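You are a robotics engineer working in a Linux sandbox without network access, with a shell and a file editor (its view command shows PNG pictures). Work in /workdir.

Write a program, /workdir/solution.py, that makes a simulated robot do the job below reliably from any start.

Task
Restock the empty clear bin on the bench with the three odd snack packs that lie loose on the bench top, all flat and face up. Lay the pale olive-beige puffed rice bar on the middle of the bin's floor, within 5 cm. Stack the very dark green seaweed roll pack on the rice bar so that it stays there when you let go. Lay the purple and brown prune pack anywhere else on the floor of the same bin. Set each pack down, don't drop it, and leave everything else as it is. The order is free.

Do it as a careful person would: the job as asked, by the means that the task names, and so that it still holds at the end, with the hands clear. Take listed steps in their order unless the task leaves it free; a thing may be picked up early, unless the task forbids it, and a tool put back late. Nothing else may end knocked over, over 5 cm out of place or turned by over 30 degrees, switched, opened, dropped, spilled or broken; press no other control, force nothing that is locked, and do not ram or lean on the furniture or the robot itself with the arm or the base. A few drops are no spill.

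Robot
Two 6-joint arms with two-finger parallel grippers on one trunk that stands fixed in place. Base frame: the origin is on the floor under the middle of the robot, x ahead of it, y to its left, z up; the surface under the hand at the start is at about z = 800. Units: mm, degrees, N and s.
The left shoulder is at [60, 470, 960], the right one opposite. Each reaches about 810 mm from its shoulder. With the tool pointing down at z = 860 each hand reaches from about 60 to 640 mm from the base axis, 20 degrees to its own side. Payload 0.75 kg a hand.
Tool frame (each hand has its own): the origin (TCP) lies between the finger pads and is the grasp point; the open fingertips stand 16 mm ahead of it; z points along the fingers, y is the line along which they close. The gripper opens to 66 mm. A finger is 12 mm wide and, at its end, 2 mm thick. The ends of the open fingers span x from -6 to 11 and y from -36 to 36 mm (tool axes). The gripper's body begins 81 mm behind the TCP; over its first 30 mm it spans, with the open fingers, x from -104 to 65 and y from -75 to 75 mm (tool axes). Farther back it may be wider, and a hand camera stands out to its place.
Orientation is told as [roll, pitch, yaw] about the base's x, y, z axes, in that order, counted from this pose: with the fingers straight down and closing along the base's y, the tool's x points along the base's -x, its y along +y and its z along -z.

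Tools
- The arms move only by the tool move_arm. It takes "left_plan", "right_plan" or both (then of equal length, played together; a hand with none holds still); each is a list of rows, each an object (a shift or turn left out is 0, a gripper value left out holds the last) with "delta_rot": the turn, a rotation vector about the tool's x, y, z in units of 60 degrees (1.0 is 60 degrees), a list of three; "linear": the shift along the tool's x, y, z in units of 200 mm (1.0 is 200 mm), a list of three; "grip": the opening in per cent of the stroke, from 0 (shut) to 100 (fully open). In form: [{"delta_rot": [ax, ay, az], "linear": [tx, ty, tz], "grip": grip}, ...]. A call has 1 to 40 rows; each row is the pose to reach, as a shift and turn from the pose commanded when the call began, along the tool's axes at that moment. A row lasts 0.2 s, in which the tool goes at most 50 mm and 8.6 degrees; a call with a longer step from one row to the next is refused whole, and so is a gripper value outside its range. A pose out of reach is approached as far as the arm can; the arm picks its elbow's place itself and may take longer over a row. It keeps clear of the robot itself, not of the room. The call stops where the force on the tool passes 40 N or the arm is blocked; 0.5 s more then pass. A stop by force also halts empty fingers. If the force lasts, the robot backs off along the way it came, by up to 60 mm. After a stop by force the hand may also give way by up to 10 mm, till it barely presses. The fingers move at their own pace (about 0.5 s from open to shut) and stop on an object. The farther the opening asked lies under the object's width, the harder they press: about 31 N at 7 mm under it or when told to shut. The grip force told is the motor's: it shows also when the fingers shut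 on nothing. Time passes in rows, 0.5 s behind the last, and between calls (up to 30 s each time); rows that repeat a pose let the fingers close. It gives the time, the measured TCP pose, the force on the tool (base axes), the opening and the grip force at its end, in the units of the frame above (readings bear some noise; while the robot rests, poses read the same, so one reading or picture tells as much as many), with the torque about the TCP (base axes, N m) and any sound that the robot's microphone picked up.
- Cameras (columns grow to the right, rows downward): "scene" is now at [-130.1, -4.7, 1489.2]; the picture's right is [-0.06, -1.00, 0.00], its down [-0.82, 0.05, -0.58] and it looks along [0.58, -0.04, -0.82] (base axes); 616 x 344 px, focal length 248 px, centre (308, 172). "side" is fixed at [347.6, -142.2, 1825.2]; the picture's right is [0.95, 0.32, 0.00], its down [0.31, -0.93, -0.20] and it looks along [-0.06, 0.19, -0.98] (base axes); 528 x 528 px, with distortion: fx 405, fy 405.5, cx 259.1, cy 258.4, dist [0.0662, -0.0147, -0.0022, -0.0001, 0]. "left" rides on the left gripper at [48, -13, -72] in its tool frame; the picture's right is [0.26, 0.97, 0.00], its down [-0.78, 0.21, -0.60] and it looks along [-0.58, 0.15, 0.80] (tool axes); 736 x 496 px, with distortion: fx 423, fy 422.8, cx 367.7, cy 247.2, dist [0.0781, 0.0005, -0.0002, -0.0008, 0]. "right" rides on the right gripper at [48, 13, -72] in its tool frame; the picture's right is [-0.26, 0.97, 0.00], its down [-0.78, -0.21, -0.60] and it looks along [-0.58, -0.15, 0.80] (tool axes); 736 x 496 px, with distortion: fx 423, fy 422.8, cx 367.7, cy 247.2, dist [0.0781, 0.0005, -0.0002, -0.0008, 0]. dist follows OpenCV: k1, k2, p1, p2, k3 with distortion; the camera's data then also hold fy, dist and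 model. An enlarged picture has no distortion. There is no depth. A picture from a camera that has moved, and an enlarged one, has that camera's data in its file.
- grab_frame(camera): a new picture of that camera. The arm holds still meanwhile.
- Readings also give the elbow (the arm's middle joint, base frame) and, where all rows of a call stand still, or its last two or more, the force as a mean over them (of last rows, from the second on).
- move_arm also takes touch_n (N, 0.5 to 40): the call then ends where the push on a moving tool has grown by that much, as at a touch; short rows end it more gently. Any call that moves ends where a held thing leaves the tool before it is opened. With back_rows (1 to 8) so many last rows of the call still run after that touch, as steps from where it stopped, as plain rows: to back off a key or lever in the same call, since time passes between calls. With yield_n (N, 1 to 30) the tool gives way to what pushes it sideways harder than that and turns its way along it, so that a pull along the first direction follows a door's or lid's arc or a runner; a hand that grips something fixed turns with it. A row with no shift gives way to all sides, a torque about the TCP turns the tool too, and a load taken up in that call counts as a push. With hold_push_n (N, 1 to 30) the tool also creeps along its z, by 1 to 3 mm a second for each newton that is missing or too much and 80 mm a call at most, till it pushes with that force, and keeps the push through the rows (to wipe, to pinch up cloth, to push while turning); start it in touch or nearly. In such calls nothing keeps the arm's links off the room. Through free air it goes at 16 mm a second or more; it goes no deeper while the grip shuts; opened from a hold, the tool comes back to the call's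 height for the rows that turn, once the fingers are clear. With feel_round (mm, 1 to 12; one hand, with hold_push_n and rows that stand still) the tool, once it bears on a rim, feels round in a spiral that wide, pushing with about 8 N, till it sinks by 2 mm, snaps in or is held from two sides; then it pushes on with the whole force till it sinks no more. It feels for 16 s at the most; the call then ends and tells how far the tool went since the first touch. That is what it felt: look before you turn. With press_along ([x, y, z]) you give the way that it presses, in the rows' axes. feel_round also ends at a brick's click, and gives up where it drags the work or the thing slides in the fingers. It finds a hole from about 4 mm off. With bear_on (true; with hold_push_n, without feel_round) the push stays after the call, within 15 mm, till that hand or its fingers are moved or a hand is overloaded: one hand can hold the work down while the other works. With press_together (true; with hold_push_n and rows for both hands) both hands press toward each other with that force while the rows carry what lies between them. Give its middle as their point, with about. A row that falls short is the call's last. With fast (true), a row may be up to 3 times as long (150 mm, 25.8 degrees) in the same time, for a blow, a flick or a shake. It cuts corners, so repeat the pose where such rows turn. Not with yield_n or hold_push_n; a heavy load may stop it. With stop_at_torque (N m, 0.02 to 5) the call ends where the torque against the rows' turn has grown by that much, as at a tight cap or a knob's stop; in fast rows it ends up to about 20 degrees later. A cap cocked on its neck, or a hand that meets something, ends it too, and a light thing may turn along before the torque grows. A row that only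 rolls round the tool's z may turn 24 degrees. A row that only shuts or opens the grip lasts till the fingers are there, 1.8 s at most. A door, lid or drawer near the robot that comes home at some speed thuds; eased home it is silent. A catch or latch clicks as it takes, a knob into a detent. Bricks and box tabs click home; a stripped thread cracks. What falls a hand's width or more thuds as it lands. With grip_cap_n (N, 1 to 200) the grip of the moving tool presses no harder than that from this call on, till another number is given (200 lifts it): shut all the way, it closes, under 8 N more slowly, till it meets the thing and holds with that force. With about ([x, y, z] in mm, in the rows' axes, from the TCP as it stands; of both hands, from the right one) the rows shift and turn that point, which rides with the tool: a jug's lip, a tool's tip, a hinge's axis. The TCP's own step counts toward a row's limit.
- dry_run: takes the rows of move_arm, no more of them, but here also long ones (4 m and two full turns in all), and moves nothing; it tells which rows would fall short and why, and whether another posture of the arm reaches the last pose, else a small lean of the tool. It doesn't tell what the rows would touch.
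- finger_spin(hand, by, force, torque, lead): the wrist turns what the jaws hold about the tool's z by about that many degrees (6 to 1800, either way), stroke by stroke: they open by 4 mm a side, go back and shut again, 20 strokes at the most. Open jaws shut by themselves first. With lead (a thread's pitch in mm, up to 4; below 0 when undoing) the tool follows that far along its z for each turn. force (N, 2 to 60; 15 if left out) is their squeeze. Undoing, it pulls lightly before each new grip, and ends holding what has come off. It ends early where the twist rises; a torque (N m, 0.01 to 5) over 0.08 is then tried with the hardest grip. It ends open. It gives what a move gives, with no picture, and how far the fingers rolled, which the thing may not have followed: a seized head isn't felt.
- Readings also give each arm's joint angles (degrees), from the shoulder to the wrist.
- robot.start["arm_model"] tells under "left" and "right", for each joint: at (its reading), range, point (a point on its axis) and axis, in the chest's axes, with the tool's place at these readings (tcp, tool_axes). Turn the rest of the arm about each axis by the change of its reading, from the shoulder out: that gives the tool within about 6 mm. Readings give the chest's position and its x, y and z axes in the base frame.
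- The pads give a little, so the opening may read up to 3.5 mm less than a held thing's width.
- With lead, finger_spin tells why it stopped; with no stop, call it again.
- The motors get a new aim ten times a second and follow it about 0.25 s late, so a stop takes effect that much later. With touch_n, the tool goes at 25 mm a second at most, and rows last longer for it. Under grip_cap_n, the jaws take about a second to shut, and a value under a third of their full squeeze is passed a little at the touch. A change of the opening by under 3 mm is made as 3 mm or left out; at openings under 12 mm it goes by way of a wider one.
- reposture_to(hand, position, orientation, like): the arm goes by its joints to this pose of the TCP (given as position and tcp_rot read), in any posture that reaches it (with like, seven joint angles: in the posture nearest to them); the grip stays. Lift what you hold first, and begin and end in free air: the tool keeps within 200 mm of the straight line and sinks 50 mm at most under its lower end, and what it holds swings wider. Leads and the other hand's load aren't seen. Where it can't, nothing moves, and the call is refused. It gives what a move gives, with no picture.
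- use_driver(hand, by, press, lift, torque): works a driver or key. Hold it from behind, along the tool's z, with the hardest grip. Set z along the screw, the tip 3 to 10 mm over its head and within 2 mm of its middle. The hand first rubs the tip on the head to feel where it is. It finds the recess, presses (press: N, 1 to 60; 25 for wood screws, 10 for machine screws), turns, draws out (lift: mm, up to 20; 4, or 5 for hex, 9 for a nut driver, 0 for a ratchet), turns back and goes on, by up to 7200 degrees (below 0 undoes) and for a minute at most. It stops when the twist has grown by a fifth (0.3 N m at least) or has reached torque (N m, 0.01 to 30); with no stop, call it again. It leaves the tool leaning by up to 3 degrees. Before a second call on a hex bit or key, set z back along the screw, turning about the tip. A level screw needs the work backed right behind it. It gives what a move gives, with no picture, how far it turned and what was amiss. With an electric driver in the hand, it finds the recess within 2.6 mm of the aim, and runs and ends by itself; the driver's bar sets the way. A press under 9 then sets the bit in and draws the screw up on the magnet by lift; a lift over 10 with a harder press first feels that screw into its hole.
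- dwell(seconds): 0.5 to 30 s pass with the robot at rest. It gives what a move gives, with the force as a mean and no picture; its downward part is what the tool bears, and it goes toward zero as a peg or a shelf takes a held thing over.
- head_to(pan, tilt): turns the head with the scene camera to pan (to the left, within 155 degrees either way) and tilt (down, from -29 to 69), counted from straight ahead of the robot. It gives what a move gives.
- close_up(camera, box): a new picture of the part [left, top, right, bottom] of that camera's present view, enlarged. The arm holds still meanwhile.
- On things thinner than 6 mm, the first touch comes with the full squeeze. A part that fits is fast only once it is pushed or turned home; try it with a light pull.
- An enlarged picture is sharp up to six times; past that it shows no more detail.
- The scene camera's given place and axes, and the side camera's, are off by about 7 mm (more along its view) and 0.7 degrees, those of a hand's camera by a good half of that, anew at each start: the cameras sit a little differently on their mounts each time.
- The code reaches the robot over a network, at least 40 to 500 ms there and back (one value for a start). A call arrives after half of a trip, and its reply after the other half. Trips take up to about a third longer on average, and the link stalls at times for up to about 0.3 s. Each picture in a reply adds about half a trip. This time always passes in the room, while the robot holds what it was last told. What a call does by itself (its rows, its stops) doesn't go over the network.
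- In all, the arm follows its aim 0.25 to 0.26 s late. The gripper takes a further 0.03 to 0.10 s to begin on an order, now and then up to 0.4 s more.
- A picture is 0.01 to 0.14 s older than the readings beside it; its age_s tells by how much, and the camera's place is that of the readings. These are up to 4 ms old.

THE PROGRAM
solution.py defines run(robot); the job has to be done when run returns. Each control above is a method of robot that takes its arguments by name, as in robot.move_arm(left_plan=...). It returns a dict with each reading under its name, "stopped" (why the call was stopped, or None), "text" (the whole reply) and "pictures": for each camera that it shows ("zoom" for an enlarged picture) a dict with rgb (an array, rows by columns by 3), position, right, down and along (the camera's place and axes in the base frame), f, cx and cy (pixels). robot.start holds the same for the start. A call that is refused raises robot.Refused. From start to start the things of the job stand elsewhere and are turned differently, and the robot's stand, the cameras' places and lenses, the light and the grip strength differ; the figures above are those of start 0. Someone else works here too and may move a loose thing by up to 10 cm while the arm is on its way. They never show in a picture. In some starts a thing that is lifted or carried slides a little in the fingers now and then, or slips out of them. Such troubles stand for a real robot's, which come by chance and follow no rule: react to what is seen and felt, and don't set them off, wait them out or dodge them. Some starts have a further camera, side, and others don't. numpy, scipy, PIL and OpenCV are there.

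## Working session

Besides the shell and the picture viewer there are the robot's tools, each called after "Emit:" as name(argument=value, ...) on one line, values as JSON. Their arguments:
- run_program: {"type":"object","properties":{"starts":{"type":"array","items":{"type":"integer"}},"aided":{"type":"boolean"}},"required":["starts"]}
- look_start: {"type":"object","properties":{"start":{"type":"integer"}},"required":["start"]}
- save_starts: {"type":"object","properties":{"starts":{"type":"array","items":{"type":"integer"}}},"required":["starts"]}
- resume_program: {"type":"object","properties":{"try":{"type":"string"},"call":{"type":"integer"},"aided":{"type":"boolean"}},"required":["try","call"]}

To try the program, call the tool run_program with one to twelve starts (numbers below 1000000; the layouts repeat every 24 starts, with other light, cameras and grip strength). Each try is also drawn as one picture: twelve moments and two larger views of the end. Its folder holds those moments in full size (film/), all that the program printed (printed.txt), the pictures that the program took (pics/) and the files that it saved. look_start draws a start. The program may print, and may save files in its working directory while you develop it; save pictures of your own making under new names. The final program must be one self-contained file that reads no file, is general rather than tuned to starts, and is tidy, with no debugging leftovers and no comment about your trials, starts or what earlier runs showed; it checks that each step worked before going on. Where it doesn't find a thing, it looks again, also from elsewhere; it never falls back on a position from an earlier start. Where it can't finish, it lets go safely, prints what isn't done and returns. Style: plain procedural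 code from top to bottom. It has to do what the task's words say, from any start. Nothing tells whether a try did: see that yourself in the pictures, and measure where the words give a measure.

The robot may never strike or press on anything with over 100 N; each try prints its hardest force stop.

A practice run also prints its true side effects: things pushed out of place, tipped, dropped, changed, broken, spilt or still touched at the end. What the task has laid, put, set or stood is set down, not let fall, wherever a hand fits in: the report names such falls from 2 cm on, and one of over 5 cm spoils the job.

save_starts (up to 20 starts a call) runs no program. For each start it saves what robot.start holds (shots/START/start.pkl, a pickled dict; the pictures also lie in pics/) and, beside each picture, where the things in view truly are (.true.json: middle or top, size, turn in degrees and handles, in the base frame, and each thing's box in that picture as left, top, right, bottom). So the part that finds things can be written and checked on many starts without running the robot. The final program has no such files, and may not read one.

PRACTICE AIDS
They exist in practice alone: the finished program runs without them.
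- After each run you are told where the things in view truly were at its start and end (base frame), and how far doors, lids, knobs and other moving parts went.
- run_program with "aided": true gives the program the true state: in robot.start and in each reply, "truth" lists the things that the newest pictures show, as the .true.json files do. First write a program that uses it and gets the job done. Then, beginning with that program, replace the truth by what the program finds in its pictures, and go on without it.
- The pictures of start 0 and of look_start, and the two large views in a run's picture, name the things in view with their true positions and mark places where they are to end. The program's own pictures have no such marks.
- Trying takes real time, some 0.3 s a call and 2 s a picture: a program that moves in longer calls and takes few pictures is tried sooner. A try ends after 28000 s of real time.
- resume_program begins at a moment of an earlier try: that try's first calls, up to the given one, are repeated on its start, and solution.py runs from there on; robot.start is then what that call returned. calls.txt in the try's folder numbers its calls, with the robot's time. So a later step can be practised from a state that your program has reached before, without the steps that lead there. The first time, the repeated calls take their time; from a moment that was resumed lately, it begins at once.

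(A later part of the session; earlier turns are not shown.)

Emit:
run_program(starts=[152,153,157,161,164,181,185,188,151,175,167,148], aided=false)

```text
start 152: the program ran to its end; ended at 293 s after 214 calls; force stops 0; side effects: none; picture: runs/028_start152/film.png
truly, at the start (base frame, mm): puffed rice bar middle [333.0, 173.0, 814.0], turned 165.0 degrees; egg yolk cake bin top [400.0, 0.0, 804.0], turned -90.0 degrees; seaweed roll pack middle [310.0, -184.0, 811.0], turned -65.0 degrees; prune pack middle [326.0, -314.0, 811.0], turned -177.0 degrees; egg yolk cake bin middle [398.0, 0.0, 862.0], turned -90.0 degrees; egg cake pack middle [556.0, -288.0, 819.0], turned -93.0 degrees; bayberry sachet middle [565.0, -187.0, 812.0], turned -86.0 degrees; returns tray middle [600.0, -245.0, 815.0], turned -90.0 degrees; print key middle [621.0, -61.0, 880.0], slid to -0.0 (shut 0.0, open 2.0); cracker key middle [621.0, 23.0, 880.0], slid to -0.0 (shut 0.0, open 2.0); bayberry key middle [621.0, 65.0, 880.0], slid to -0.0 (shut 0.0, open 2.0); soda cracker pack middle [645.0, -290.0, 816.0], turned -88.0 degrees; tare key middle [621.0, -19.0, 880.0], slid to -0.0 (shut 0.0, open 2.0); egg cake key middle [621.0, 107.0, 880.0], slid to -0.0 (shut 0.0, open 2.0); paper bag middle [590.0, -500.0, 890.0]; ginger key middle [621.0, 149.0, 880.0], slid to -0.0 (shut 0.0, open 2.0)
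truly, at the end (base frame, mm): puffed rice bar middle [424.0, 16.0, 815.0]; egg yolk cake bin top [400.0, 0.0, 804.0], turned -90.0 degrees; seaweed roll pack middle [429.0, 11.0, 836.0]; prune pack middle [335.0, -19.0, 813.0]; bayberry sachet middle [567.0, 449.0, 880.0], turned 61.0 degrees; bayberry sachet middle [589.0, 466.0, 897.0], turned -92.0 degrees; bayberry sachet middle [563.0, 434.0, 846.0], turned -149.0 degrees; bayberry sachet middle [540.0, 338.0, 849.0], turned 173.0 degrees; bayberry sachet middle [624.0, 450.0, 905.0], turned -74.0 degrees; bayberry sachet middle [602.0, 345.0, 888.0], turned 150.0 degrees; bayberry sachet middle [553.0, 333.0, 825.0], turned -91.0 degrees; paper bag middle [590.0, -500.0, 890.0]; bayberry sachet middle [657.0, 467.0, 905.0], turned 88.0 degrees; bayberry sachet middle [604.0, 333.0, 848.0], turned 100.0 degrees; bayberry sachet middle [644.0, 338.0, 909.0], turned -176.0 degrees; egg cake pack middle [556.0, -288.0, 819.0], turned -93.0 degrees
truly, parts that move: print key slides from 0 (shut) to 2 (open) mm: -0 at the start, -0 to -0 on the way, -0 at the end; cracker key slides from 0 (shut) to 2 (open) mm: -0 at the start, -0 to -0 on the way, -0 at the end; bayberry key slides from 0 (shut) to 2 (open) mm: -0 at the start, -0 to -0 on the way, -0 at the end; tare key slides from 0 (shut) to 2 (open) mm: -0 at the start, -0 to -0 on the way, -0 at the end; egg cake key slides from 0 (shut) to 2 (open) mm: -0 at the start, -0 to -0 on the way, -0 at the end; ginger key slides from 0 (shut) to 2 (open) mm: -0 at the start, -0 to -0 on the way, -0 at the end; wafer key slides from 0 (shut) to 2 (open) mm: -0 at the start, -0 to -0 on the way, -0 at the end; top middle bench drawer slides from 0 (shut) to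 400 (open) mm: 0 at the start, 0 to 0 on the way, 0 at the end
Done: the three packs lie in the bin as asked.

start 153: the program ran to its end; ended at 259 s after 197 calls; force stops 0; side effects: none; picture: runs/028_start153/film.png
truly, at the start (base frame, mm): puffed rice bar middle [329.0, 244.0, 814.0], turned -89.0 degrees; egg yolk cake bin top [400.0, 0.0, 804.0], turned -90.0 degrees; seaweed roll pack middle [376.0, -345.0, 811.0], turned -62.0 degrees; prune pack middle [313.0, -185.0, 811.0], turned 45.0 degrees; egg yolk cake bin middle [398.0, 0.0, 862.0], turned -90.0 degrees; egg cake key middle [621.0, 107.0, 880.0], slid to -0.0 (shut 0.0, open 2.0); ginger key middle [621.0, 149.0, 880.0], slid to -0.0 (shut 0.0, open 2.0); bayberry key middle [621.0, 65.0, 880.0], slid to -0.0 (shut 0.0, open 2.0); wafer key middle [621.0, 191.0, 880.0], slid to -0.0 (shut 0.0, open 2.0); cracker key middle [621.0, 23.0, 880.0], slid to -0.0 (shut 0.0, open 2.0); egg cake pack middle [556.0, -288.0, 819.0], turned -93.0 degrees; bayberry sachet middle [565.0, -187.0, 812.0], turned -86.0 degrees; tare key middle [621.0, -19.0, 880.0], slid to -0.0 (shut 0.0, open 2.0); bayberry sachet middle [540.0, 338.0, 849.0], turned 173.0 degrees; print key middle [621.0, -61.0, 880.0], slid to -0.0 (shut 0.0, open 2.0); bayberry sachet middle [553.0, 333.0, 825.0], turned -91.0 degrees
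truly, at the end (base frame, mm): puffed rice bar middle [427.0, 14.0, 816.0]; egg yolk cake bin top [400.0, 0.0, 804.0], turned -90.0 degrees; seaweed roll pack middle [426.0, 13.0, 837.0]; prune pack middle [332.0, -1.0, 813.0]; bayberry sachet middle [567.0, 449.0, 880.0], turned 61.0 degrees; bayberry sachet middle [589.0, 466.0, 897.0], turned -92.0 degrees; bayberry sachet middle [563.0, 434.0, 846.0], turned -149.0 degrees; bayberry sachet middle [540.0, 338.0, 849.0], turned 173.0 degrees; bayberry sachet middle [624.0, 450.0, 905.0], turned -74.0 degrees; paper bag middle [590.0, -500.0, 890.0]; bayberry sachet middle [602.0, 345.0, 888.0], turned 150.0 degrees; bayberry sachet middle [553.0, 333.0, 825.0], turned -91.0 degrees; bayberry sachet middle [657.0, 467.0, 905.0], turned 88.0 degrees; bayberry sachet middle [604.0, 333.0, 848.0], turned 100.0 degrees; bayberry sachet middle [644.0, 338.0, 909.0], turned -176.0 degrees; bayberry sachet middle [587.0, 351.0, 814.0], turned -144.0 degrees
truly, parts that move: egg cake key slides from 0 (shut) to 2 (open) mm: -0 at the start, -0 to -0 on the way, -0 at the end; ginger key slides from 0 (shut) to 2 (open) mm: -0 at the start, -0 to -0 on the way, -0 at the end; bayberry key slides from 0 (shut) to 2 (open) mm: -0 at the start, -0 to -0 on the way, -0 at the end; wafer key slides from 0 (shut) to 2 (open) mm: -0 at the start, -0 to -0 on the way, -0 at the end; cracker key slides from 0 (shut) to 2 (open) mm: -0 at the start, -0 to -0 on the way, -0 at the end; tare key slides from 0 (shut) to 2 (open) mm: -0 at the start, -0 to -0 on the way, -0 at the end; print key slides from 0 (shut) to 2 (open) mm: -0 at the start, -0 to -0 on the way, -0 at the end; top middle bench drawer slides from 0 (shut) to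 400 (open) mm: 0 at the start, 0 to 0 on the way, 0 at the end
Done: the three packs lie in the bin as asked.

start 157: the program ran to its end; ended at 317 s after 248 calls; force stops 0; side effects: none; picture: runs/028_start157/film.png
truly, at the start (base frame, mm): puffed rice bar middle [512.0, 241.0, 814.0], turned 7.0 degrees; egg yolk cake bin top [419.0, 68.0, 804.0], turned 85.0 degrees; seaweed roll pack middle [480.0, -207.0, 811.0], turned -73.0 degrees; prune pack middle [348.0, -184.0, 811.0], turned -136.0 degrees; egg yolk cake bin middle [421.0, 68.0, 862.0], turned 85.0 degrees; egg cake pack middle [606.0, -238.0, 819.0], turned -93.0 degrees; bayberry sachet middle [615.0, -137.0, 812.0], turned -86.0 degrees; egg cake key middle [671.0, 157.0, 880.0], slid to -0.0 (shut 0.0, open 2.0); bayberry key middle [671.0, 115.0, 880.0], slid to -0.0 (shut 0.0, open 2.0); ginger key middle [671.0, 199.0, 880.0], slid to -0.0 (shut 0.0, open 2.0); cracker key middle [671.0, 73.0, 880.0], slid to -0.0 (shut 0.0, open 2.0); wafer key middle [671.0, 241.0, 880.0], slid to -0.0 (shut 0.0, open 2.0); returns tray middle [650.0, -195.0, 815.0], turned -90.0 degrees; tare key middle [671.0, 31.0, 880.0], slid to -0.0 (shut 0.0, open 2.0); bayberry sachet middle [590.0, 388.0, 849.0], turned 173.0 degrees; print key middle [671.0, -11.0, 880.0], slid to -0.0 (shut 0.0, open 2.0)
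truly, at the end (base frame, mm): puffed rice bar middle [448.0, 60.0, 815.0]; egg yolk cake bin top [419.0, 68.0, 804.0], turned 85.0 degrees; seaweed roll pack middle [442.0, 57.0, 835.0]; prune pack middle [336.0, 89.0, 813.0]; bayberry sachet middle [617.0, 499.0, 880.0], turned 61.0 degrees; bayberry sachet middle [590.0, 388.0, 849.0], turned 173.0 degrees; bayberry sachet middle [639.0, 516.0, 897.0], turned -92.0 degrees; bayberry sachet middle [613.0, 484.0, 846.0], turned -149.0 degrees; bayberry sachet middle [603.0, 383.0, 825.0], turned -91.0 degrees; bayberry sachet middle [652.0, 395.0, 888.0], turned 150.0 degrees; bayberry sachet middle [674.0, 500.0, 905.0], turned -74.0 degrees; paper bag middle [640.0, -450.0, 890.0]; bayberry sachet middle [654.0, 383.0, 848.0], turned 100.0 degrees; bayberry sachet middle [694.0, 388.0, 909.0], turned -176.0 degrees; bayberry sachet middle [707.0, 517.0, 905.0], turned 88.0 degrees; bayberry sachet middle [714.0, 373.0, 923.0], turned -93.0 degrees
truly, parts that move: egg cake key slides from 0 (shut) to 2 (open) mm: -0 at the start, -0 to -0 on the way, -0 at the end; bayberry key slides from 0 (shut) to 2 (open) mm: -0 at the start, -0 to -0 on the way, -0 at the end; ginger key slides from 0 (shut) to 2 (open) mm: -0 at the start, -0 to -0 on the way, -0 at the end; cracker key slides from 0 (shut) to 2 (open) mm: -0 at the start, -0 to -0 on the way, -0 at the end; wafer key slides from 0 (shut) to 2 (open) mm: -0 at the start, -0 to -0 on the way, -0 at the end; tare key slides from 0 (shut) to 2 (open) mm: -0 at the start, -0 to -0 on the way, -0 at the end; print key slides from 0 (shut) to 2 (open) mm: -0 at the start, -0 to -0 on the way, -0 at the end; top middle bench drawer slides from 0 (shut) to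 400 (open) mm: 0 at the start, 0 to 0 on the way, 0 at the end
Done: the three packs lie in the bin as asked.

start 161: the program ran to its end; ended at 280 s after 180 calls; force stops 0; side effects: none; picture: runs/028_start161/film.png
truly, at the start (base frame, mm): puffed rice bar middle [386.0, 235.0, 814.0], turned -59.0 degrees; egg yolk cake bin top [450.0, 50.0, 804.0], turned -90.0 degrees; seaweed roll pack middle [464.0, -261.0, 811.0], turned 99.0 degrees; prune pack middle [351.0, -246.0, 811.0], turned 17.0 degrees; egg yolk cake bin middle [449.0, 50.0, 862.0], turned -90.0 degrees; bayberry key middle [671.0, 115.0, 880.0], slid to -0.0 (shut 0.0, open 2.0); cracker key middle [671.0, 73.0, 880.0], slid to -0.0 (shut 0.0, open 2.0); egg cake key middle [671.0, 157.0, 880.0], slid to -0.0 (shut 0.0, open 2.0); tare key middle [671.0, 31.0, 880.0], slid to -0.0 (shut 0.0, open 2.0); ginger key middle [671.0, 199.0, 880.0], slid to -0.0 (shut 0.0, open 2.0); print key middle [671.0, -11.0, 880.0], slid to -0.0 (shut 0.0, open 2.0); egg cake pack middle [606.0, -238.0, 819.0], turned -93.0 degrees; bayberry sachet middle [615.0, -137.0, 812.0], turned -86.0 degrees; bayberry sachet middle [590.0, 388.0, 849.0], turned 173.0 degrees; bayberry sachet middle [603.0, 383.0, 825.0], turned -91.0 degrees; returns tray middle [650.0, -195.0, 815.0], turned -90.0 degrees
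truly, at the end (base frame, mm): puffed rice bar middle [459.0, 36.0, 815.0]; egg yolk cake bin top [450.0, 50.0, 804.0], turned -90.0 degrees; seaweed roll pack middle [455.0, 32.0, 836.0]; prune pack middle [390.0, 90.0, 813.0]; bayberry sachet middle [617.0, 499.0, 880.0], turned 61.0 degrees; bayberry sachet middle [590.0, 388.0, 849.0], turned 173.0 degrees; bayberry sachet middle [639.0, 516.0, 897.0], turned -92.0 degrees; bayberry sachet middle [613.0, 484.0, 846.0], turned -149.0 degrees; bayberry sachet middle [603.0, 383.0, 825.0], turned -91.0 degrees; bayberry sachet middle [652.0, 395.0, 888.0], turned 150.0 degrees; bayberry sachet middle [674.0, 500.0, 905.0], turned -74.0 degrees; paper bag middle [640.0, -450.0, 890.0]; bayberry sachet middle [694.0, 388.0, 909.0], turned -176.0 degrees; bayberry sachet middle [707.0, 517.0, 905.0], turned 88.0 degrees; bayberry sachet middle [714.0, 373.0, 923.0], turned -93.0 degrees
truly, parts that move: bayberry key slides from 0 (shut) to 2 (open) mm: -0 at the start, -0 to -0 on the way, -0 at the end; cracker key slides from 0 (shut) to 2 (open) mm: -0 at the start, -0 to -0 on the way, -0 at the end; egg cake key slides from 0 (shut) to 2 (open) mm: -0 at the start, -0 to -0 on the way, -0 at the end; tare key slides from 0 (shut) to 2 (open) mm: -0 at the start, -0 to -0 on the way, -0 at the end; ginger key slides from 0 (shut) to 2 (open) mm: -0 at the start, -0 to -0 on the way, -0 at the end; print key slides from 0 (shut) to 2 (open) mm: -0 at the start, -0 to -0 on the way, -0 at the end; top middle bench drawer slides from 0 (shut) to 400 (open) mm: 0 at the start, 0 to 0 on the way, 0 at the end; wafer key slides from 0 (shut) to 2 (open) mm: -0 at the start, -0 to -0 on the way, -0 at the end
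Done: the three packs lie in the bin as asked.

start 164: the program ran to its end; ended at 318 s after 236 calls; force stops 0; side effects: none; picture: runs/028_start164/film.png
truly, at the start (base frame, mm): puffed rice bar middle [316.0, 235.0, 814.0], turned 82.0 degrees; egg yolk cake bin top [450.0, -50.0, 804.0], turned -90.0 degrees; seaweed roll pack middle [464.0, -306.0, 811.0], turned -46.0 degrees; prune pack middle [327.0, -220.0, 811.0], turned -23.0 degrees; egg yolk cake bin middle [448.0, -50.0, 862.0], turned -90.0 degrees; egg cake key middle [671.0, 57.0, 880.0], slid to -0.0 (shut 0.0, open 2.0); ginger key middle [671.0, 99.0, 880.0], slid to -0.0 (shut 0.0, open 2.0); bayberry key middle [671.0, 15.0, 880.0], slid to -0.0 (shut 0.0, open 2.0); wafer key middle [671.0, 141.0, 880.0], slid to -0.0 (shut 0.0, open 2.0); bayberry sachet middle [615.0, -237.0, 812.0], turned -86.0 degrees; cracker key middle [671.0, -27.0, 880.0], slid to -0.0 (shut 0.0, open 2.0); egg cake pack middle [606.0, -338.0, 819.0], turned -93.0 degrees; bayberry sachet middle [590.0, 288.0, 849.0], turned 173.0 degrees; tare key middle [671.0, -69.0, 880.0], slid to -0.0 (shut 0.0, open 2.0); print key middle [671.0, -111.0, 880.0], slid to -0.0 (shut 0.0, open 2.0); bayberry sachet middle [603.0, 283.0, 825.0], turned -91.0 degrees
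truly, at the end (base frame, mm): puffed rice bar middle [433.0, -55.0, 816.0]; egg yolk cake bin top [455.0, -57.0, 804.0], turned -91.0 degrees; seaweed roll pack middle [434.0, -63.0, 837.0]; prune pack middle [534.0, -45.0, 813.0]; bayberry sachet middle [617.0, 399.0, 880.0], turned 61.0 degrees; bayberry sachet middle [639.0, 416.0, 897.0], turned -92.0 degrees; bayberry sachet middle [613.0, 384.0, 846.0], turned -149.0 degrees; bayberry sachet middle [590.0, 288.0, 849.0], turned 173.0 degrees; bayberry sachet middle [674.0, 400.0, 905.0], turned -74.0 degrees; paper bag middle [640.0, -550.0, 890.0]; bayberry sachet middle [603.0, 283.0, 825.0], turned -91.0 degrees; bayberry sachet middle [652.0, 295.0, 888.0], turned 150.0 degrees; egg cake pack middle [606.0, -338.0, 819.0], turned -93.0 degrees; bayberry sachet middle [707.0, 417.0, 905.0], turned 88.0 degrees
truly, parts that move: egg cake key slides from 0 (shut) to 2 (open) mm: -0 at the start, -0 to -0 on the way, -0 at the end; ginger key slides from 0 (shut) to 2 (open) mm: -0 at the start, -0 to -0 on the way, -0 at the end; bayberry key slides from 0 (shut) to 2 (open) mm: -0 at the start, -0 to -0 on the way, -0 at the end; wafer key slides from 0 (shut) to 2 (open) mm: -0 at the start, -0 to -0 on the way, -0 at the end; cracker key slides from 0 (shut) to 2 (open) mm: -0 at the start, -0 to -0 on the way, -0 at the end; tare key slides from 0 (shut) to 2 (open) mm: -0 at the start, -0 to -0 on the way, -0 at the end; print key slides from 0 (shut) to 2 (open) mm: -0 at the start, -0 to -0 on the way, -0 at the end; top middle bench drawer slides from 0 (shut) to 400 (open) mm: 0 at the start, 0 to 0 on the way, 0 at the end
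Done: the three packs lie in the bin as asked.

start 181: the program ran to its end; ended at 267 s after 228 calls; force stops 0; side effects: none; picture: runs/028_start181/film.png
truly, at the start (base frame, mm): puffed rice bar middle [512.0, 241.0, 814.0], turned 7.0 degrees; egg yolk cake bin top [419.0, 68.0, 804.0], turned 85.0 degrees; seaweed roll pack middle [480.0, -207.0, 811.0], turned -73.0 degrees; prune pack middle [348.0, -184.0, 811.0], turned -136.0 degrees; egg yolk cake bin middle [421.0, 68.0, 862.0], turned 85.0 degrees; bayberry key middle [671.0, 115.0, 880.0], slid to -0.0 (shut 0.0, open 2.0); cracker key middle [671.0, 73.0, 880.0], slid to -0.0 (shut 0.0, open 2.0); egg cake key middle [671.0, 157.0, 880.0], slid to -0.0 (shut 0.0, open 2.0); tare key middle [671.0, 31.0, 880.0], slid to -0.0 (shut 0.0, open 2.0); ginger key middle [671.0, 199.0, 880.0], slid to -0.0 (shut 0.0, open 2.0); print key middle [671.0, -11.0, 880.0], slid to -0.0 (shut 0.0, open 2.0); wafer key middle [671.0, 241.0, 880.0], slid to -0.0 (shut 0.0, open 2.0); bayberry sachet middle [615.0, -137.0, 812.0], turned -86.0 degrees; bayberry sachet middle [590.0, 388.0, 849.0], turned 173.0 degrees; egg cake pack middle [606.0, -238.0, 819.0], turned -93.0 degrees; bayberry sachet middle [603.0, 383.0, 825.0], turned -91.0 degrees
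truly, at the end (base frame, mm): puffed rice bar middle [436.0, 50.0, 816.0]; egg yolk cake bin top [419.0, 68.0, 804.0], turned 85.0 degrees; seaweed roll pack middle [432.0, 49.0, 836.0]; prune pack middle [360.0, 101.0, 813.0]; bayberry sachet middle [617.0, 499.0, 880.0], turned 61.0 degrees; bayberry sachet middle [590.0, 388.0, 849.0], turned 173.0 degrees; bayberry sachet middle [639.0, 516.0, 897.0], turned -92.0 degrees; bayberry sachet middle [613.0, 484.0, 846.0], turned -149.0 degrees; bayberry sachet middle [603.0, 383.0, 825.0], turned -91.0 degrees; bayberry sachet middle [652.0, 395.0, 888.0], turned 150.0 degrees; paper bag middle [640.0, -450.0, 890.0]; bayberry sachet middle [674.0, 500.0, 905.0], turned -74.0 degrees; bayberry sachet middle [651.0, 501.0, 858.0], turned 82.0 degrees; bayberry sachet middle [620.0, 502.0, 813.0], turned 68.0 degrees; bayberry sachet middle [654.0, 383.0, 848.0], turned 100.0 degrees; bayberry sachet middle [637.0, 401.0, 814.0], turned -144.0 degrees
truly, parts that move: bayberry key slides from 0 (shut) to 2 (open) mm: -0 at the start, -0 to -0 on the way, -0 at the end; cracker key slides from 0 (shut) to 2 (open) mm: -0 at the start, -0 to -0 on the way, -0 at the end; egg cake key slides from 0 (shut) to 2 (open) mm: -0 at the start, -0 to -0 on the way, -0 at the end; tare key slides from 0 (shut) to 2 (open) mm: -0 at the start, -0 to -0 on the way, -0 at the end; ginger key slides from 0 (shut) to 2 (open) mm: -0 at the start, -0 to -0 on the way, -0 at the end; print key slides from 0 (shut) to 2 (open) mm: -0 at the start, -0 to -0 on the way, -0 at the end; wafer key slides from 0 (shut) to 2 (open) mm: -0 at the start, -0 to -0 on the way, -0 at the end; top middle bench drawer slides from 0 (shut) to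 400 (open) mm: 0 at the start, 0 to 0 on the way, 0 at the end
Done: the three packs lie in the bin as asked.

start 185: the program ran to its end; ended at 273 s after 207 calls; force stops 0; side effects: none; picture: runs/028_start185/film.png
truly, at the start (base frame, mm): puffed rice bar middle [386.0, 235.0, 814.0], turned -59.0 degrees; egg yolk cake bin top [450.0, 50.0, 804.0], turned -90.0 degrees; seaweed roll pack middle [464.0, -261.0, 811.0], turned 99.0 degrees; prune pack middle [351.0, -246.0, 811.0], turned 17.0 degrees; egg yolk cake bin middle [449.0, 50.0, 862.0], turned -90.0 degrees; cracker key middle [671.0, 73.0, 880.0], slid to -0.0 (shut 0.0, open 2.0); bayberry key middle [671.0, 115.0, 880.0], slid to -0.0 (shut 0.0, open 2.0); tare key middle [671.0, 31.0, 880.0], slid to -0.0 (shut 0.0, open 2.0); egg cake key middle [671.0, 157.0, 880.0], slid to -0.0 (shut 0.0, open 2.0); print key middle [671.0, -11.0, 880.0], slid to -0.0 (shut 0.0, open 2.0); ginger key middle [671.0, 199.0, 880.0], slid to -0.0 (shut 0.0, open 2.0); bayberry sachet middle [615.0, -137.0, 812.0], turned -86.0 degrees; egg cake pack middle [606.0, -238.0, 819.0], turned -93.0 degrees; bayberry sachet middle [590.0, 388.0, 849.0], turned 173.0 degrees; returns tray middle [650.0, -195.0, 815.0], turned -90.0 degrees; bayberry sachet middle [603.0, 383.0, 825.0], turned -91.0 degrees
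truly, at the end (base frame, mm): puffed rice bar middle [477.0, 53.0, 815.0]; egg yolk cake bin top [450.0, 50.0, 804.0], turned -90.0 degrees; seaweed roll pack middle [474.0, 47.0, 835.0]; prune pack middle [359.0, 39.0, 813.0]; bayberry sachet middle [617.0, 499.0, 880.0], turned 61.0 degrees; bayberry sachet middle [590.0, 388.0, 849.0], turned 173.0 degrees; bayberry sachet middle [639.0, 516.0, 897.0], turned -92.0 degrees; bayberry sachet middle [613.0, 484.0, 846.0], turned -149.0 degrees; bayberry sachet middle [603.0, 383.0, 825.0], turned -91.0 degrees; bayberry sachet middle [652.0, 395.0, 888.0], turned 150.0 degrees; bayberry sachet middle [674.0, 500.0, 905.0], turned -74.0 degrees; paper bag middle [640.0, -450.0, 890.0]; bayberry sachet middle [651.0, 501.0, 858.0], turned 82.0 degrees; bayberry sachet middle [654.0, 383.0, 848.0], turned 100.0 degrees; bayberry sachet middle [694.0, 388.0, 909.0], turned -176.0 degrees; bayberry sachet middle [707.0, 517.0, 905.0], turned 88.0 degrees
truly, parts that move: cracker key slides from 0 (shut) to 2 (open) mm: -0 at the start, -0 to -0 on the way, -0 at the end; bayberry key slides from 0 (shut) to 2 (open) mm: -0 at the start, -0 to -0 on the way, -0 at the end; tare key slides from 0 (shut) to 2 (open) mm: -0 at the start, -0 to -0 on the way, -0 at the end; egg cake key slides from 0 (shut) to 2 (open) mm: -0 at the start, -0 to -0 on the way, -0 at the end; print key slides from 0 (shut) to 2 (open) mm: -0 at the start, -0 to -0 on the way, -0 at the end; ginger key slides from 0 (shut) to 2 (open) mm: -0 at the start, -0 to -0 on the way, -0 at the end; top middle bench drawer slides from 0 (shut) to 400 (open) mm: 0 at the start, 0 to 0 on the way, 0 at the end; wafer key slides from 0 (shut) to 2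 (open) mm: -0 at the start, -0 to -0 on the way, -0 at the end
Done: the three packs lie in the bin as asked.

start 188: the program ran to its end; ended at 297 s after 222 calls; force stops 0; side effects: none; picture: runs/028_start188/film.png
truly, at the start (base frame, mm): puffed rice bar middle [316.0, 235.0, 814.0], turned 82.0 degrees; egg yolk cake bin top [450.0, -50.0, 804.0], turned -90.0 degrees; seaweed roll pack middle [464.0, -306.0, 811.0], turned -46.0 degrees; prune pack middle [327.0, -220.0, 811.0], turned -23.0 degrees; egg yolk cake bin middle [448.0, -50.0, 862.0], turned -90.0 degrees; egg cake key middle [671.0, 57.0, 880.0], slid to -0.0 (shut 0.0, open 2.0); bayberry key middle [671.0, 15.0, 880.0], slid to -0.0 (shut 0.0, open 2.0); ginger key middle [671.0, 99.0, 880.0], slid to -0.0 (shut 0.0, open 2.0); cracker key middle [671.0, -27.0, 880.0], slid to -0.0 (shut 0.0, open 2.0); wafer key middle [671.0, 141.0, 880.0], slid to -0.0 (shut 0.0, open 2.0); tare key middle [671.0, -69.0, 880.0], slid to -0.0 (shut 0.0, open 2.0); print key middle [671.0, -111.0, 880.0], slid to -0.0 (shut 0.0, open 2.0); bayberry sachet middle [590.0, 288.0, 849.0], turned 173.0 degrees; bayberry sachet middle [603.0, 283.0, 825.0], turned -91.0 degrees; bayberry sachet middle [652.0, 295.0, 888.0], turned 150.0 degrees; bayberry sachet middle [654.0, 283.0, 848.0], turned 100.0 degrees
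truly, at the end (base frame, mm): puffed rice bar middle [433.0, -65.0, 816.0]; egg yolk cake bin top [449.0, -53.0, 804.0], turned -91.0 degrees; seaweed roll pack middle [432.0, -70.0, 837.0]; prune pack middle [529.0, -32.0, 813.0]; bayberry sachet middle [617.0, 399.0, 880.0], turned 61.0 degrees; bayberry sachet middle [639.0, 416.0, 897.0], turned -92.0 degrees; bayberry sachet middle [613.0, 384.0, 846.0], turned -149.0 degrees; bayberry sachet middle [590.0, 288.0, 849.0], turned 173.0 degrees; bayberry sachet middle [674.0, 400.0, 905.0], turned -74.0 degrees; bayberry sachet middle [620.0, 402.0, 813.0], turned 68.0 degrees; paper bag middle [640.0, -550.0, 890.0]; egg cake pack middle [606.0, -338.0, 819.0], turned -93.0 degrees; bayberry sachet middle [603.0, 283.0, 825.0], turned -91.0 degrees; bayberry sachet middle [652.0, 295.0, 888.0], turned 150.0 degrees; bayberry sachet middle [707.0, 417.0, 905.0], turned 88.0 degrees
truly, parts that move: egg cake key slides from 0 (shut) to 2 (open) mm: -0 at the start, -0 to -0 on the way, -0 at the end; bayberry key slides from 0 (shut) to 2 (open) mm: -0 at the start, -0 to -0 on the way, -0 at the end; ginger key slides from 0 (shut) to 2 (open) mm: -0 at the start, -0 to -0 on the way, -0 at the end; cracker key slides from 0 (shut) to 2 (open) mm: -0 at the start, -0 to -0 on the way, -0 at the end; wafer key slides from 0 (shut) to 2 (open) mm: -0 at the start, -0 to -0 on the way, -0 at the end; tare key slides from 0 (shut) to 2 (open) mm: -0 at the start, -0 to -0 on the way, -0 at the end; print key slides from 0 (shut) to 2 (open) mm: -0 at the start, -0 to -0 on the way, -0 at the end; top middle bench drawer slides from 0 (shut) to 400 (open) mm: 0 at the start, 0 to 0 on the way, 0 at the end
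Done: the three packs lie in the bin as asked.

start 151: the program ran to its end; ended at 228 s after 172 calls; force stops 0; side effects: none; picture: runs/028_start151/film.png
truly, at the start (base frame, mm): puffed rice bar middle [317.0, 325.0, 814.0], turned -27.0 degrees; egg yolk cake bin top [413.0, 115.0, 804.0], turned -77.0 degrees; seaweed roll pack middle [362.0, -144.0, 811.0], turned 129.0 degrees; prune pack middle [373.0, -266.0, 811.0], turned 14.0 degrees; egg yolk cake bin middle [412.0, 115.0, 862.0], turned -77.0 degrees; ginger key middle [671.0, 199.0, 880.0], slid to -0.0 (shut 0.0, open 2.0); wafer key middle [671.0, 241.0, 880.0], slid to -0.0 (shut 0.0, open 2.0); bayberry sachet middle [590.0, 388.0, 849.0], turned 173.0 degrees; egg cake key middle [671.0, 157.0, 880.0], slid to -0.0 (shut 0.0, open 2.0); bayberry sachet middle [615.0, -137.0, 812.0], turned -86.0 degrees; egg cake pack middle [606.0, -238.0, 819.0], turned -93.0 degrees; bayberry key middle [671.0, 115.0, 880.0], slid to -0.0 (shut 0.0, open 2.0); bayberry sachet middle [603.0, 383.0, 825.0], turned -91.0 degrees; cracker key middle [671.0, 73.0, 880.0], slid to -0.0 (shut 0.0, open 2.0); bayberry sachet middle [652.0, 395.0, 888.0], turned 150.0 degrees; returns tray middle [650.0, -195.0, 815.0], turned -90.0 degrees
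truly, at the end (base frame, mm): puffed rice bar middle [437.0, 106.0, 816.0]; egg yolk cake bin top [413.0, 115.0, 804.0], turned -77.0 degrees; seaweed roll pack middle [436.0, 106.0, 836.0]; prune pack middle [358.0, 101.0, 813.0]; bayberry sachet middle [617.0, 499.0, 880.0], turned 61.0 degrees; bayberry sachet middle [590.0, 388.0, 849.0], turned 173.0 degrees; bayberry sachet middle [639.0, 516.0, 897.0], turned -92.0 degrees; bayberry sachet middle [613.0, 484.0, 846.0], turned -149.0 degrees; bayberry sachet middle [603.0, 383.0, 825.0], turned -91.0 degrees; bayberry sachet middle [652.0, 395.0, 888.0], turned 150.0 degrees; bayberry sachet middle [674.0, 500.0, 905.0], turned -74.0 degrees; paper bag middle [640.0, -450.0, 890.0]; bayberry sachet middle [654.0, 383.0, 848.0], turned 100.0 degrees; bayberry sachet middle [694.0, 388.0, 909.0], turned -176.0 degrees; egg yolk cake bin middle [412.0, 115.0, 862.0], turned -77.0 degrees; bayberry sachet middle [707.0, 517.0, 905.0], turned 88.0 degrees
truly, parts that move: ginger key slides from 0 (shut) to 2 (open) mm: -0 at the start, -0 to -0 on the way, -0 at the end; wafer key slides from 0 (shut) to 2 (open) mm: -0 at the start, -0 to -0 on the way, -0 at the end; egg cake key slides from 0 (shut) to 2 (open) mm: -0 at the start, -0 to -0 on the way, -0 at the end; bayberry key slides from 0 (shut) to 2 (open) mm: -0 at the start, -0 to -0 on the way, -0 at the end; cracker key slides from 0 (shut) to 2 (open) mm: -0 at the start, -0 to -0 on the way, -0 at the end; print key slides from 0 (shut) to 2 (open) mm: -0 at the start, -0 to -0 on the way, -0 at the end; top middle bench drawer slides from 0 (shut) to 400 (open) mm: 0 at the start, 0 to 0 on the way, 0 at the end; tare key slides from 0 (shut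) to 2 (open) mm: -0 at the start, -0 to -0 on the way, -0 at the end
Done: the three packs lie in the bin as asked.

start 175: the program ran to its end; ended at 264 s after 168 calls; force stops 0; side effects: none; picture: runs/028_start175/film.png
truly, at the start (base frame, mm): puffed rice bar middle [317.0, 325.0, 814.0], turned -27.0 degrees; egg yolk cake bin top [413.0, 115.0, 804.0], turned -77.0 degrees; seaweed roll pack middle [362.0, -144.0, 811.0], turned 129.0 degrees; prune pack middle [373.0, -266.0, 811.0], turned 14.0 degrees; egg yolk cake bin middle [412.0, 115.0, 862.0], turned -77.0 degrees; egg cake key middle [671.0, 157.0, 880.0], slid to -0.0 (shut 0.0, open 2.0); ginger key middle [671.0, 199.0, 880.0], slid to -0.0 (shut 0.0, open 2.0); bayberry key middle [671.0, 115.0, 880.0], slid to -0.0 (shut 0.0, open 2.0); wafer key middle [671.0, 241.0, 880.0], slid to -0.0 (shut 0.0, open 2.0); cracker key middle [671.0, 73.0, 880.0], slid to -0.0 (shut 0.0, open 2.0); bayberry sachet middle [615.0, -137.0, 812.0], turned -86.0 degrees; bayberry sachet middle [590.0, 388.0, 849.0], turned 173.0 degrees; tare key middle [671.0, 31.0, 880.0], slid to -0.0 (shut 0.0, open 2.0); egg cake pack middle [606.0, -238.0, 819.0], turned -93.0 degrees; print key middle [671.0, -11.0, 880.0], slid to -0.0 (shut 0.0, open 2.0)
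truly, at the end (base frame, mm): puffed rice bar middle [444.0, 112.0, 816.0]; egg yolk cake bin top [413.0, 115.0, 804.0], turned -77.0 degrees; seaweed roll pack middle [445.0, 112.0, 836.0]; prune pack middle [356.0, 99.0, 813.0]; bayberry sachet middle [617.0, 499.0, 880.0], turned 61.0 degrees; bayberry sachet middle [590.0, 388.0, 849.0], turned 173.0 degrees; bayberry sachet middle [639.0, 516.0, 897.0], turned -92.0 degrees; bayberry sachet middle [613.0, 484.0, 846.0], turned -149.0 degrees; bayberry sachet middle [603.0, 383.0, 825.0], turned -91.0 degrees; bayberry sachet middle [652.0, 395.0, 888.0], turned 150.0 degrees; bayberry sachet middle [674.0, 500.0, 905.0], turned -74.0 degrees; bayberry sachet middle [651.0, 501.0, 858.0], turned 82.0 degrees; bayberry sachet middle [620.0, 502.0, 813.0], turned 68.0 degrees; paper bag middle [640.0, -450.0, 890.0]; bayberry sachet middle [654.0, 383.0, 848.0], turned 100.0 degrees; bayberry sachet middle [694.0, 388.0, 909.0], turned -176.0 degrees
truly, parts that move: egg cake key slides from 0 (shut) to 2 (open) mm: -0 at the start, -0 to -0 on the way, -0 at the end; ginger key slides from 0 (shut) to 2 (open) mm: -0 at the start, -0 to -0 on the way, -0 at the end; bayberry key slides from 0 (shut) to 2 (open) mm: -0 at the start, -0 to -0 on the way, -0 at the end; wafer key slides from 0 (shut) to 2 (open) mm: -0 at the start, -0 to -0 on the way, -0 at the end; cracker key slides from 0 (shut) to 2 (open) mm: -0 at the start, -0 to -0 on the way, -0 at the end; tare key slides from 0 (shut) to 2 (open) mm: -0 at the start, -0 to -0 on the way, -0 at the end; print key slides from 0 (shut) to 2 (open) mm: -0 at the start, -0 to -0 on the way, -0 at the end; top middle bench drawer slides from 0 (shut)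 to 400 (open) mm: 0 at the start, 0 to 0 on the way, 0 at the end
Done: the three packs lie in the bin as asked.

start 167: the program ran to its end; ended at 270 s after 218 calls; force stops 0; side effects: none; picture: runs/028_start167/film.png
truly, at the start (base frame, mm): puffed rice bar middle [293.0, 360.0, 814.0], turned 70.0 degrees; egg yolk cake bin top [394.0, 114.0, 804.0], turned -93.0 degrees; seaweed roll pack middle [432.0, -130.0, 811.0], turned 37.0 degrees; prune pack middle [277.0, -291.0, 811.0], turned 114.0 degrees; egg yolk cake bin middle [393.0, 114.0, 862.0], turned -93.0 degrees; ginger key middle [621.0, 199.0, 880.0], slid to -0.0 (shut 0.0, open 2.0); wafer key middle [621.0, 241.0, 880.0], slid to -0.0 (shut 0.0, open 2.0); egg cake key middle [621.0, 157.0, 880.0], slid to -0.0 (shut 0.0, open 2.0); bayberry key middle [621.0, 115.0, 880.0], slid to -0.0 (shut 0.0, open 2.0); bayberry sachet middle [540.0, 388.0, 849.0], turned 173.0 degrees; cracker key middle [621.0, 73.0, 880.0], slid to -0.0 (shut 0.0, open 2.0); bayberry sachet middle [553.0, 383.0, 825.0], turned -91.0 degrees; bayberry sachet middle [565.0, -137.0, 812.0], turned -86.0 degrees; bayberry sachet middle [602.0, 395.0, 888.0], turned 150.0 degrees; egg cake pack middle [556.0, -238.0, 819.0], turned -93.0 degrees; tare key middle [621.0, 31.0, 880.0], slid to -0.0 (shut 0.0, open 2.0)
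truly, at the end (base frame, mm): puffed rice bar middle [415.0, 127.0, 816.0]; egg yolk cake bin top [394.0, 114.0, 804.0], turned -93.0 degrees; seaweed roll pack middle [413.0, 124.0, 837.0]; prune pack middle [329.0, 139.0, 813.0]; bayberry sachet middle [567.0, 499.0, 880.0], turned 61.0 degrees; bayberry sachet middle [540.0, 388.0, 849.0], turned 173.0 degrees; bayberry sachet middle [589.0, 516.0, 897.0], turned -92.0 degrees; bayberry sachet middle [563.0, 484.0, 846.0], turned -149.0 degrees; bayberry sachet middle [602.0, 395.0, 888.0], turned 150.0 degrees; bayberry sachet middle [553.0, 383.0, 825.0], turned -91.0 degrees; bayberry sachet middle [624.0, 500.0, 905.0], turned -74.0 degrees; bayberry sachet middle [601.0, 501.0, 858.0], turned 82.0 degrees; paper bag middle [590.0, -450.0, 890.0]; bayberry sachet middle [570.0, 502.0, 813.0], turned 68.0 degrees; bayberry sachet middle [604.0, 383.0, 848.0], turned 100.0 degrees; bayberry sachet middle [644.0, 388.0, 909.0], turned -176.0 degrees
truly, parts that move: ginger key slides from 0 (shut) to 2 (open) mm: -0 at the start, -0 to -0 on the way, -0 at the end; wafer key slides from 0 (shut) to 2 (open) mm: -0 at the start, -0 to -0 on the way, -0 at the end; egg cake key slides from 0 (shut) to 2 (open) mm: -0 at the start, -0 to -0 on the way, -0 at the end; bayberry key slides from 0 (shut) to 2 (open) mm: -0 at the start, -0 to -0 on the way, -0 at the end; cracker key slides from 0 (shut) to 2 (open) mm: -0 at the start, -0 to -0 on the way, -0 at the end; tare key slides from 0 (shut) to 2 (open) mm: -0 at the start, -0 to -0 on the way, -0 at the end; print key slides from 0 (shut) to 2 (open) mm: -0 at the start, -0 to -0 on the way, -0 at the end; top middle bench drawer slides from 0 (shut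) to 400 (open) mm: 0 at the start, 0 to 0 on the way, 0 at the end
Done: the three packs lie in the bin as asked.

start 148: the program ran to its end; ended at 266 s after 206 calls; force stops 0; side effects: none; picture: runs/028_start148/film.png
truly, at the start (base frame, mm): puffed rice bar middle [265.0, 198.0, 814.0], turned 122.0 degrees; egg yolk cake bin top [369.0, 0.0, 804.0], turned -89.0 degrees; seaweed roll pack middle [426.0, -338.0, 811.0], turned -133.0 degrees; prune pack middle [296.0, -310.0, 811.0], turned -123.0 degrees; egg yolk cake bin middle [368.0, 0.0, 862.0], turned -89.0 degrees; bayberry key middle [621.0, 15.0, 880.0], slid to -0.0 (shut 0.0, open 2.0); egg cake key middle [621.0, 57.0, 880.0], slid to -0.0 (shut 0.0, open 2.0); cracker key middle [621.0, -27.0, 880.0], slid to -0.0 (shut 0.0, open 2.0); ginger key middle [621.0, 99.0, 880.0], slid to -0.0 (shut 0.0, open 2.0); tare key middle [621.0, -69.0, 880.0], slid to -0.0 (shut 0.0, open 2.0); wafer key middle [621.0, 141.0, 880.0], slid to -0.0 (shut 0.0, open 2.0); print key middle [621.0, -111.0, 880.0], slid to -0.0 (shut 0.0, open 2.0); egg cake pack middle [556.0, -338.0, 819.0], turned -93.0 degrees; paper bag middle [590.0, -550.0, 890.0]; bayberry sachet middle [540.0, 288.0, 849.0], turned 173.0 degrees; bayberry sachet middle [565.0, -237.0, 812.0], turned -86.0 degrees
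truly, at the end (base frame, mm): puffed rice bar middle [395.0, 19.0, 816.0]; egg yolk cake bin top [369.0, 0.0, 804.0], turned -89.0 degrees; seaweed roll pack middle [400.0, 16.0, 836.0]; prune pack middle [295.0, -22.0, 813.0]; bayberry sachet middle [567.0, 399.0, 880.0], turned 61.0 degrees; bayberry sachet middle [589.0, 416.0, 897.0], turned -92.0 degrees; bayberry sachet middle [563.0, 384.0, 846.0], turned -149.0 degrees; bayberry sachet middle [624.0, 400.0, 905.0], turned -74.0 degrees; bayberry sachet middle [540.0, 288.0, 849.0], turned 173.0 degrees; paper bag middle [590.0, -550.0, 890.0]; bayberry sachet middle [602.0, 296.0, 888.0], turned 150.0 degrees; egg cake pack middle [556.0, -338.0, 819.0], turned -93.0 degrees; bayberry sachet middle [657.0, 417.0, 905.0], turned 88.0 degrees; bayberry sachet middle [553.0, 283.0, 825.0], turned -91.0 degrees; bayberry sachet middle [586.0, 301.0, 814.0], turned -144.0 degrees; bayberry sachet middle [604.0, 283.0, 848.0], turned 100.0 degrees
truly, parts that move: bayberry key slides from 0 (shut) to 2 (open) mm: -0 at the start, -0 to -0 on the way, -0 at the end; egg cake key slides from 0 (shut) to 2 (open) mm: -0 at the start, -0 to -0 on the way, -0 at the end; cracker key slides from 0 (shut) to 2 (open) mm: -0 at the start, -0 to -0 on the way, -0 at the end; ginger key slides from 0 (shut) to 2 (open) mm: -0 at the start, -0 to -0 on the way, -0 at the end; tare key slides from 0 (shut) to 2 (open) mm: -0 at the start, -0 to -0 on the way, -0 at the end; wafer key slides from 0 (shut) to 2 (open) mm: -0 at the start, -0 to -0 on the way, -0 at the end; print key slides from 0 (shut) to 2 (open) mm: -0 at the start, -0 to -0 on the way, -0 at the end; top middle bench drawer slides from 0 (shut) to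 400 (open) mm: 0 at the start, 0 to 0 on the way, 0 at the end
Done: the three packs lie in the bin as asked.
```

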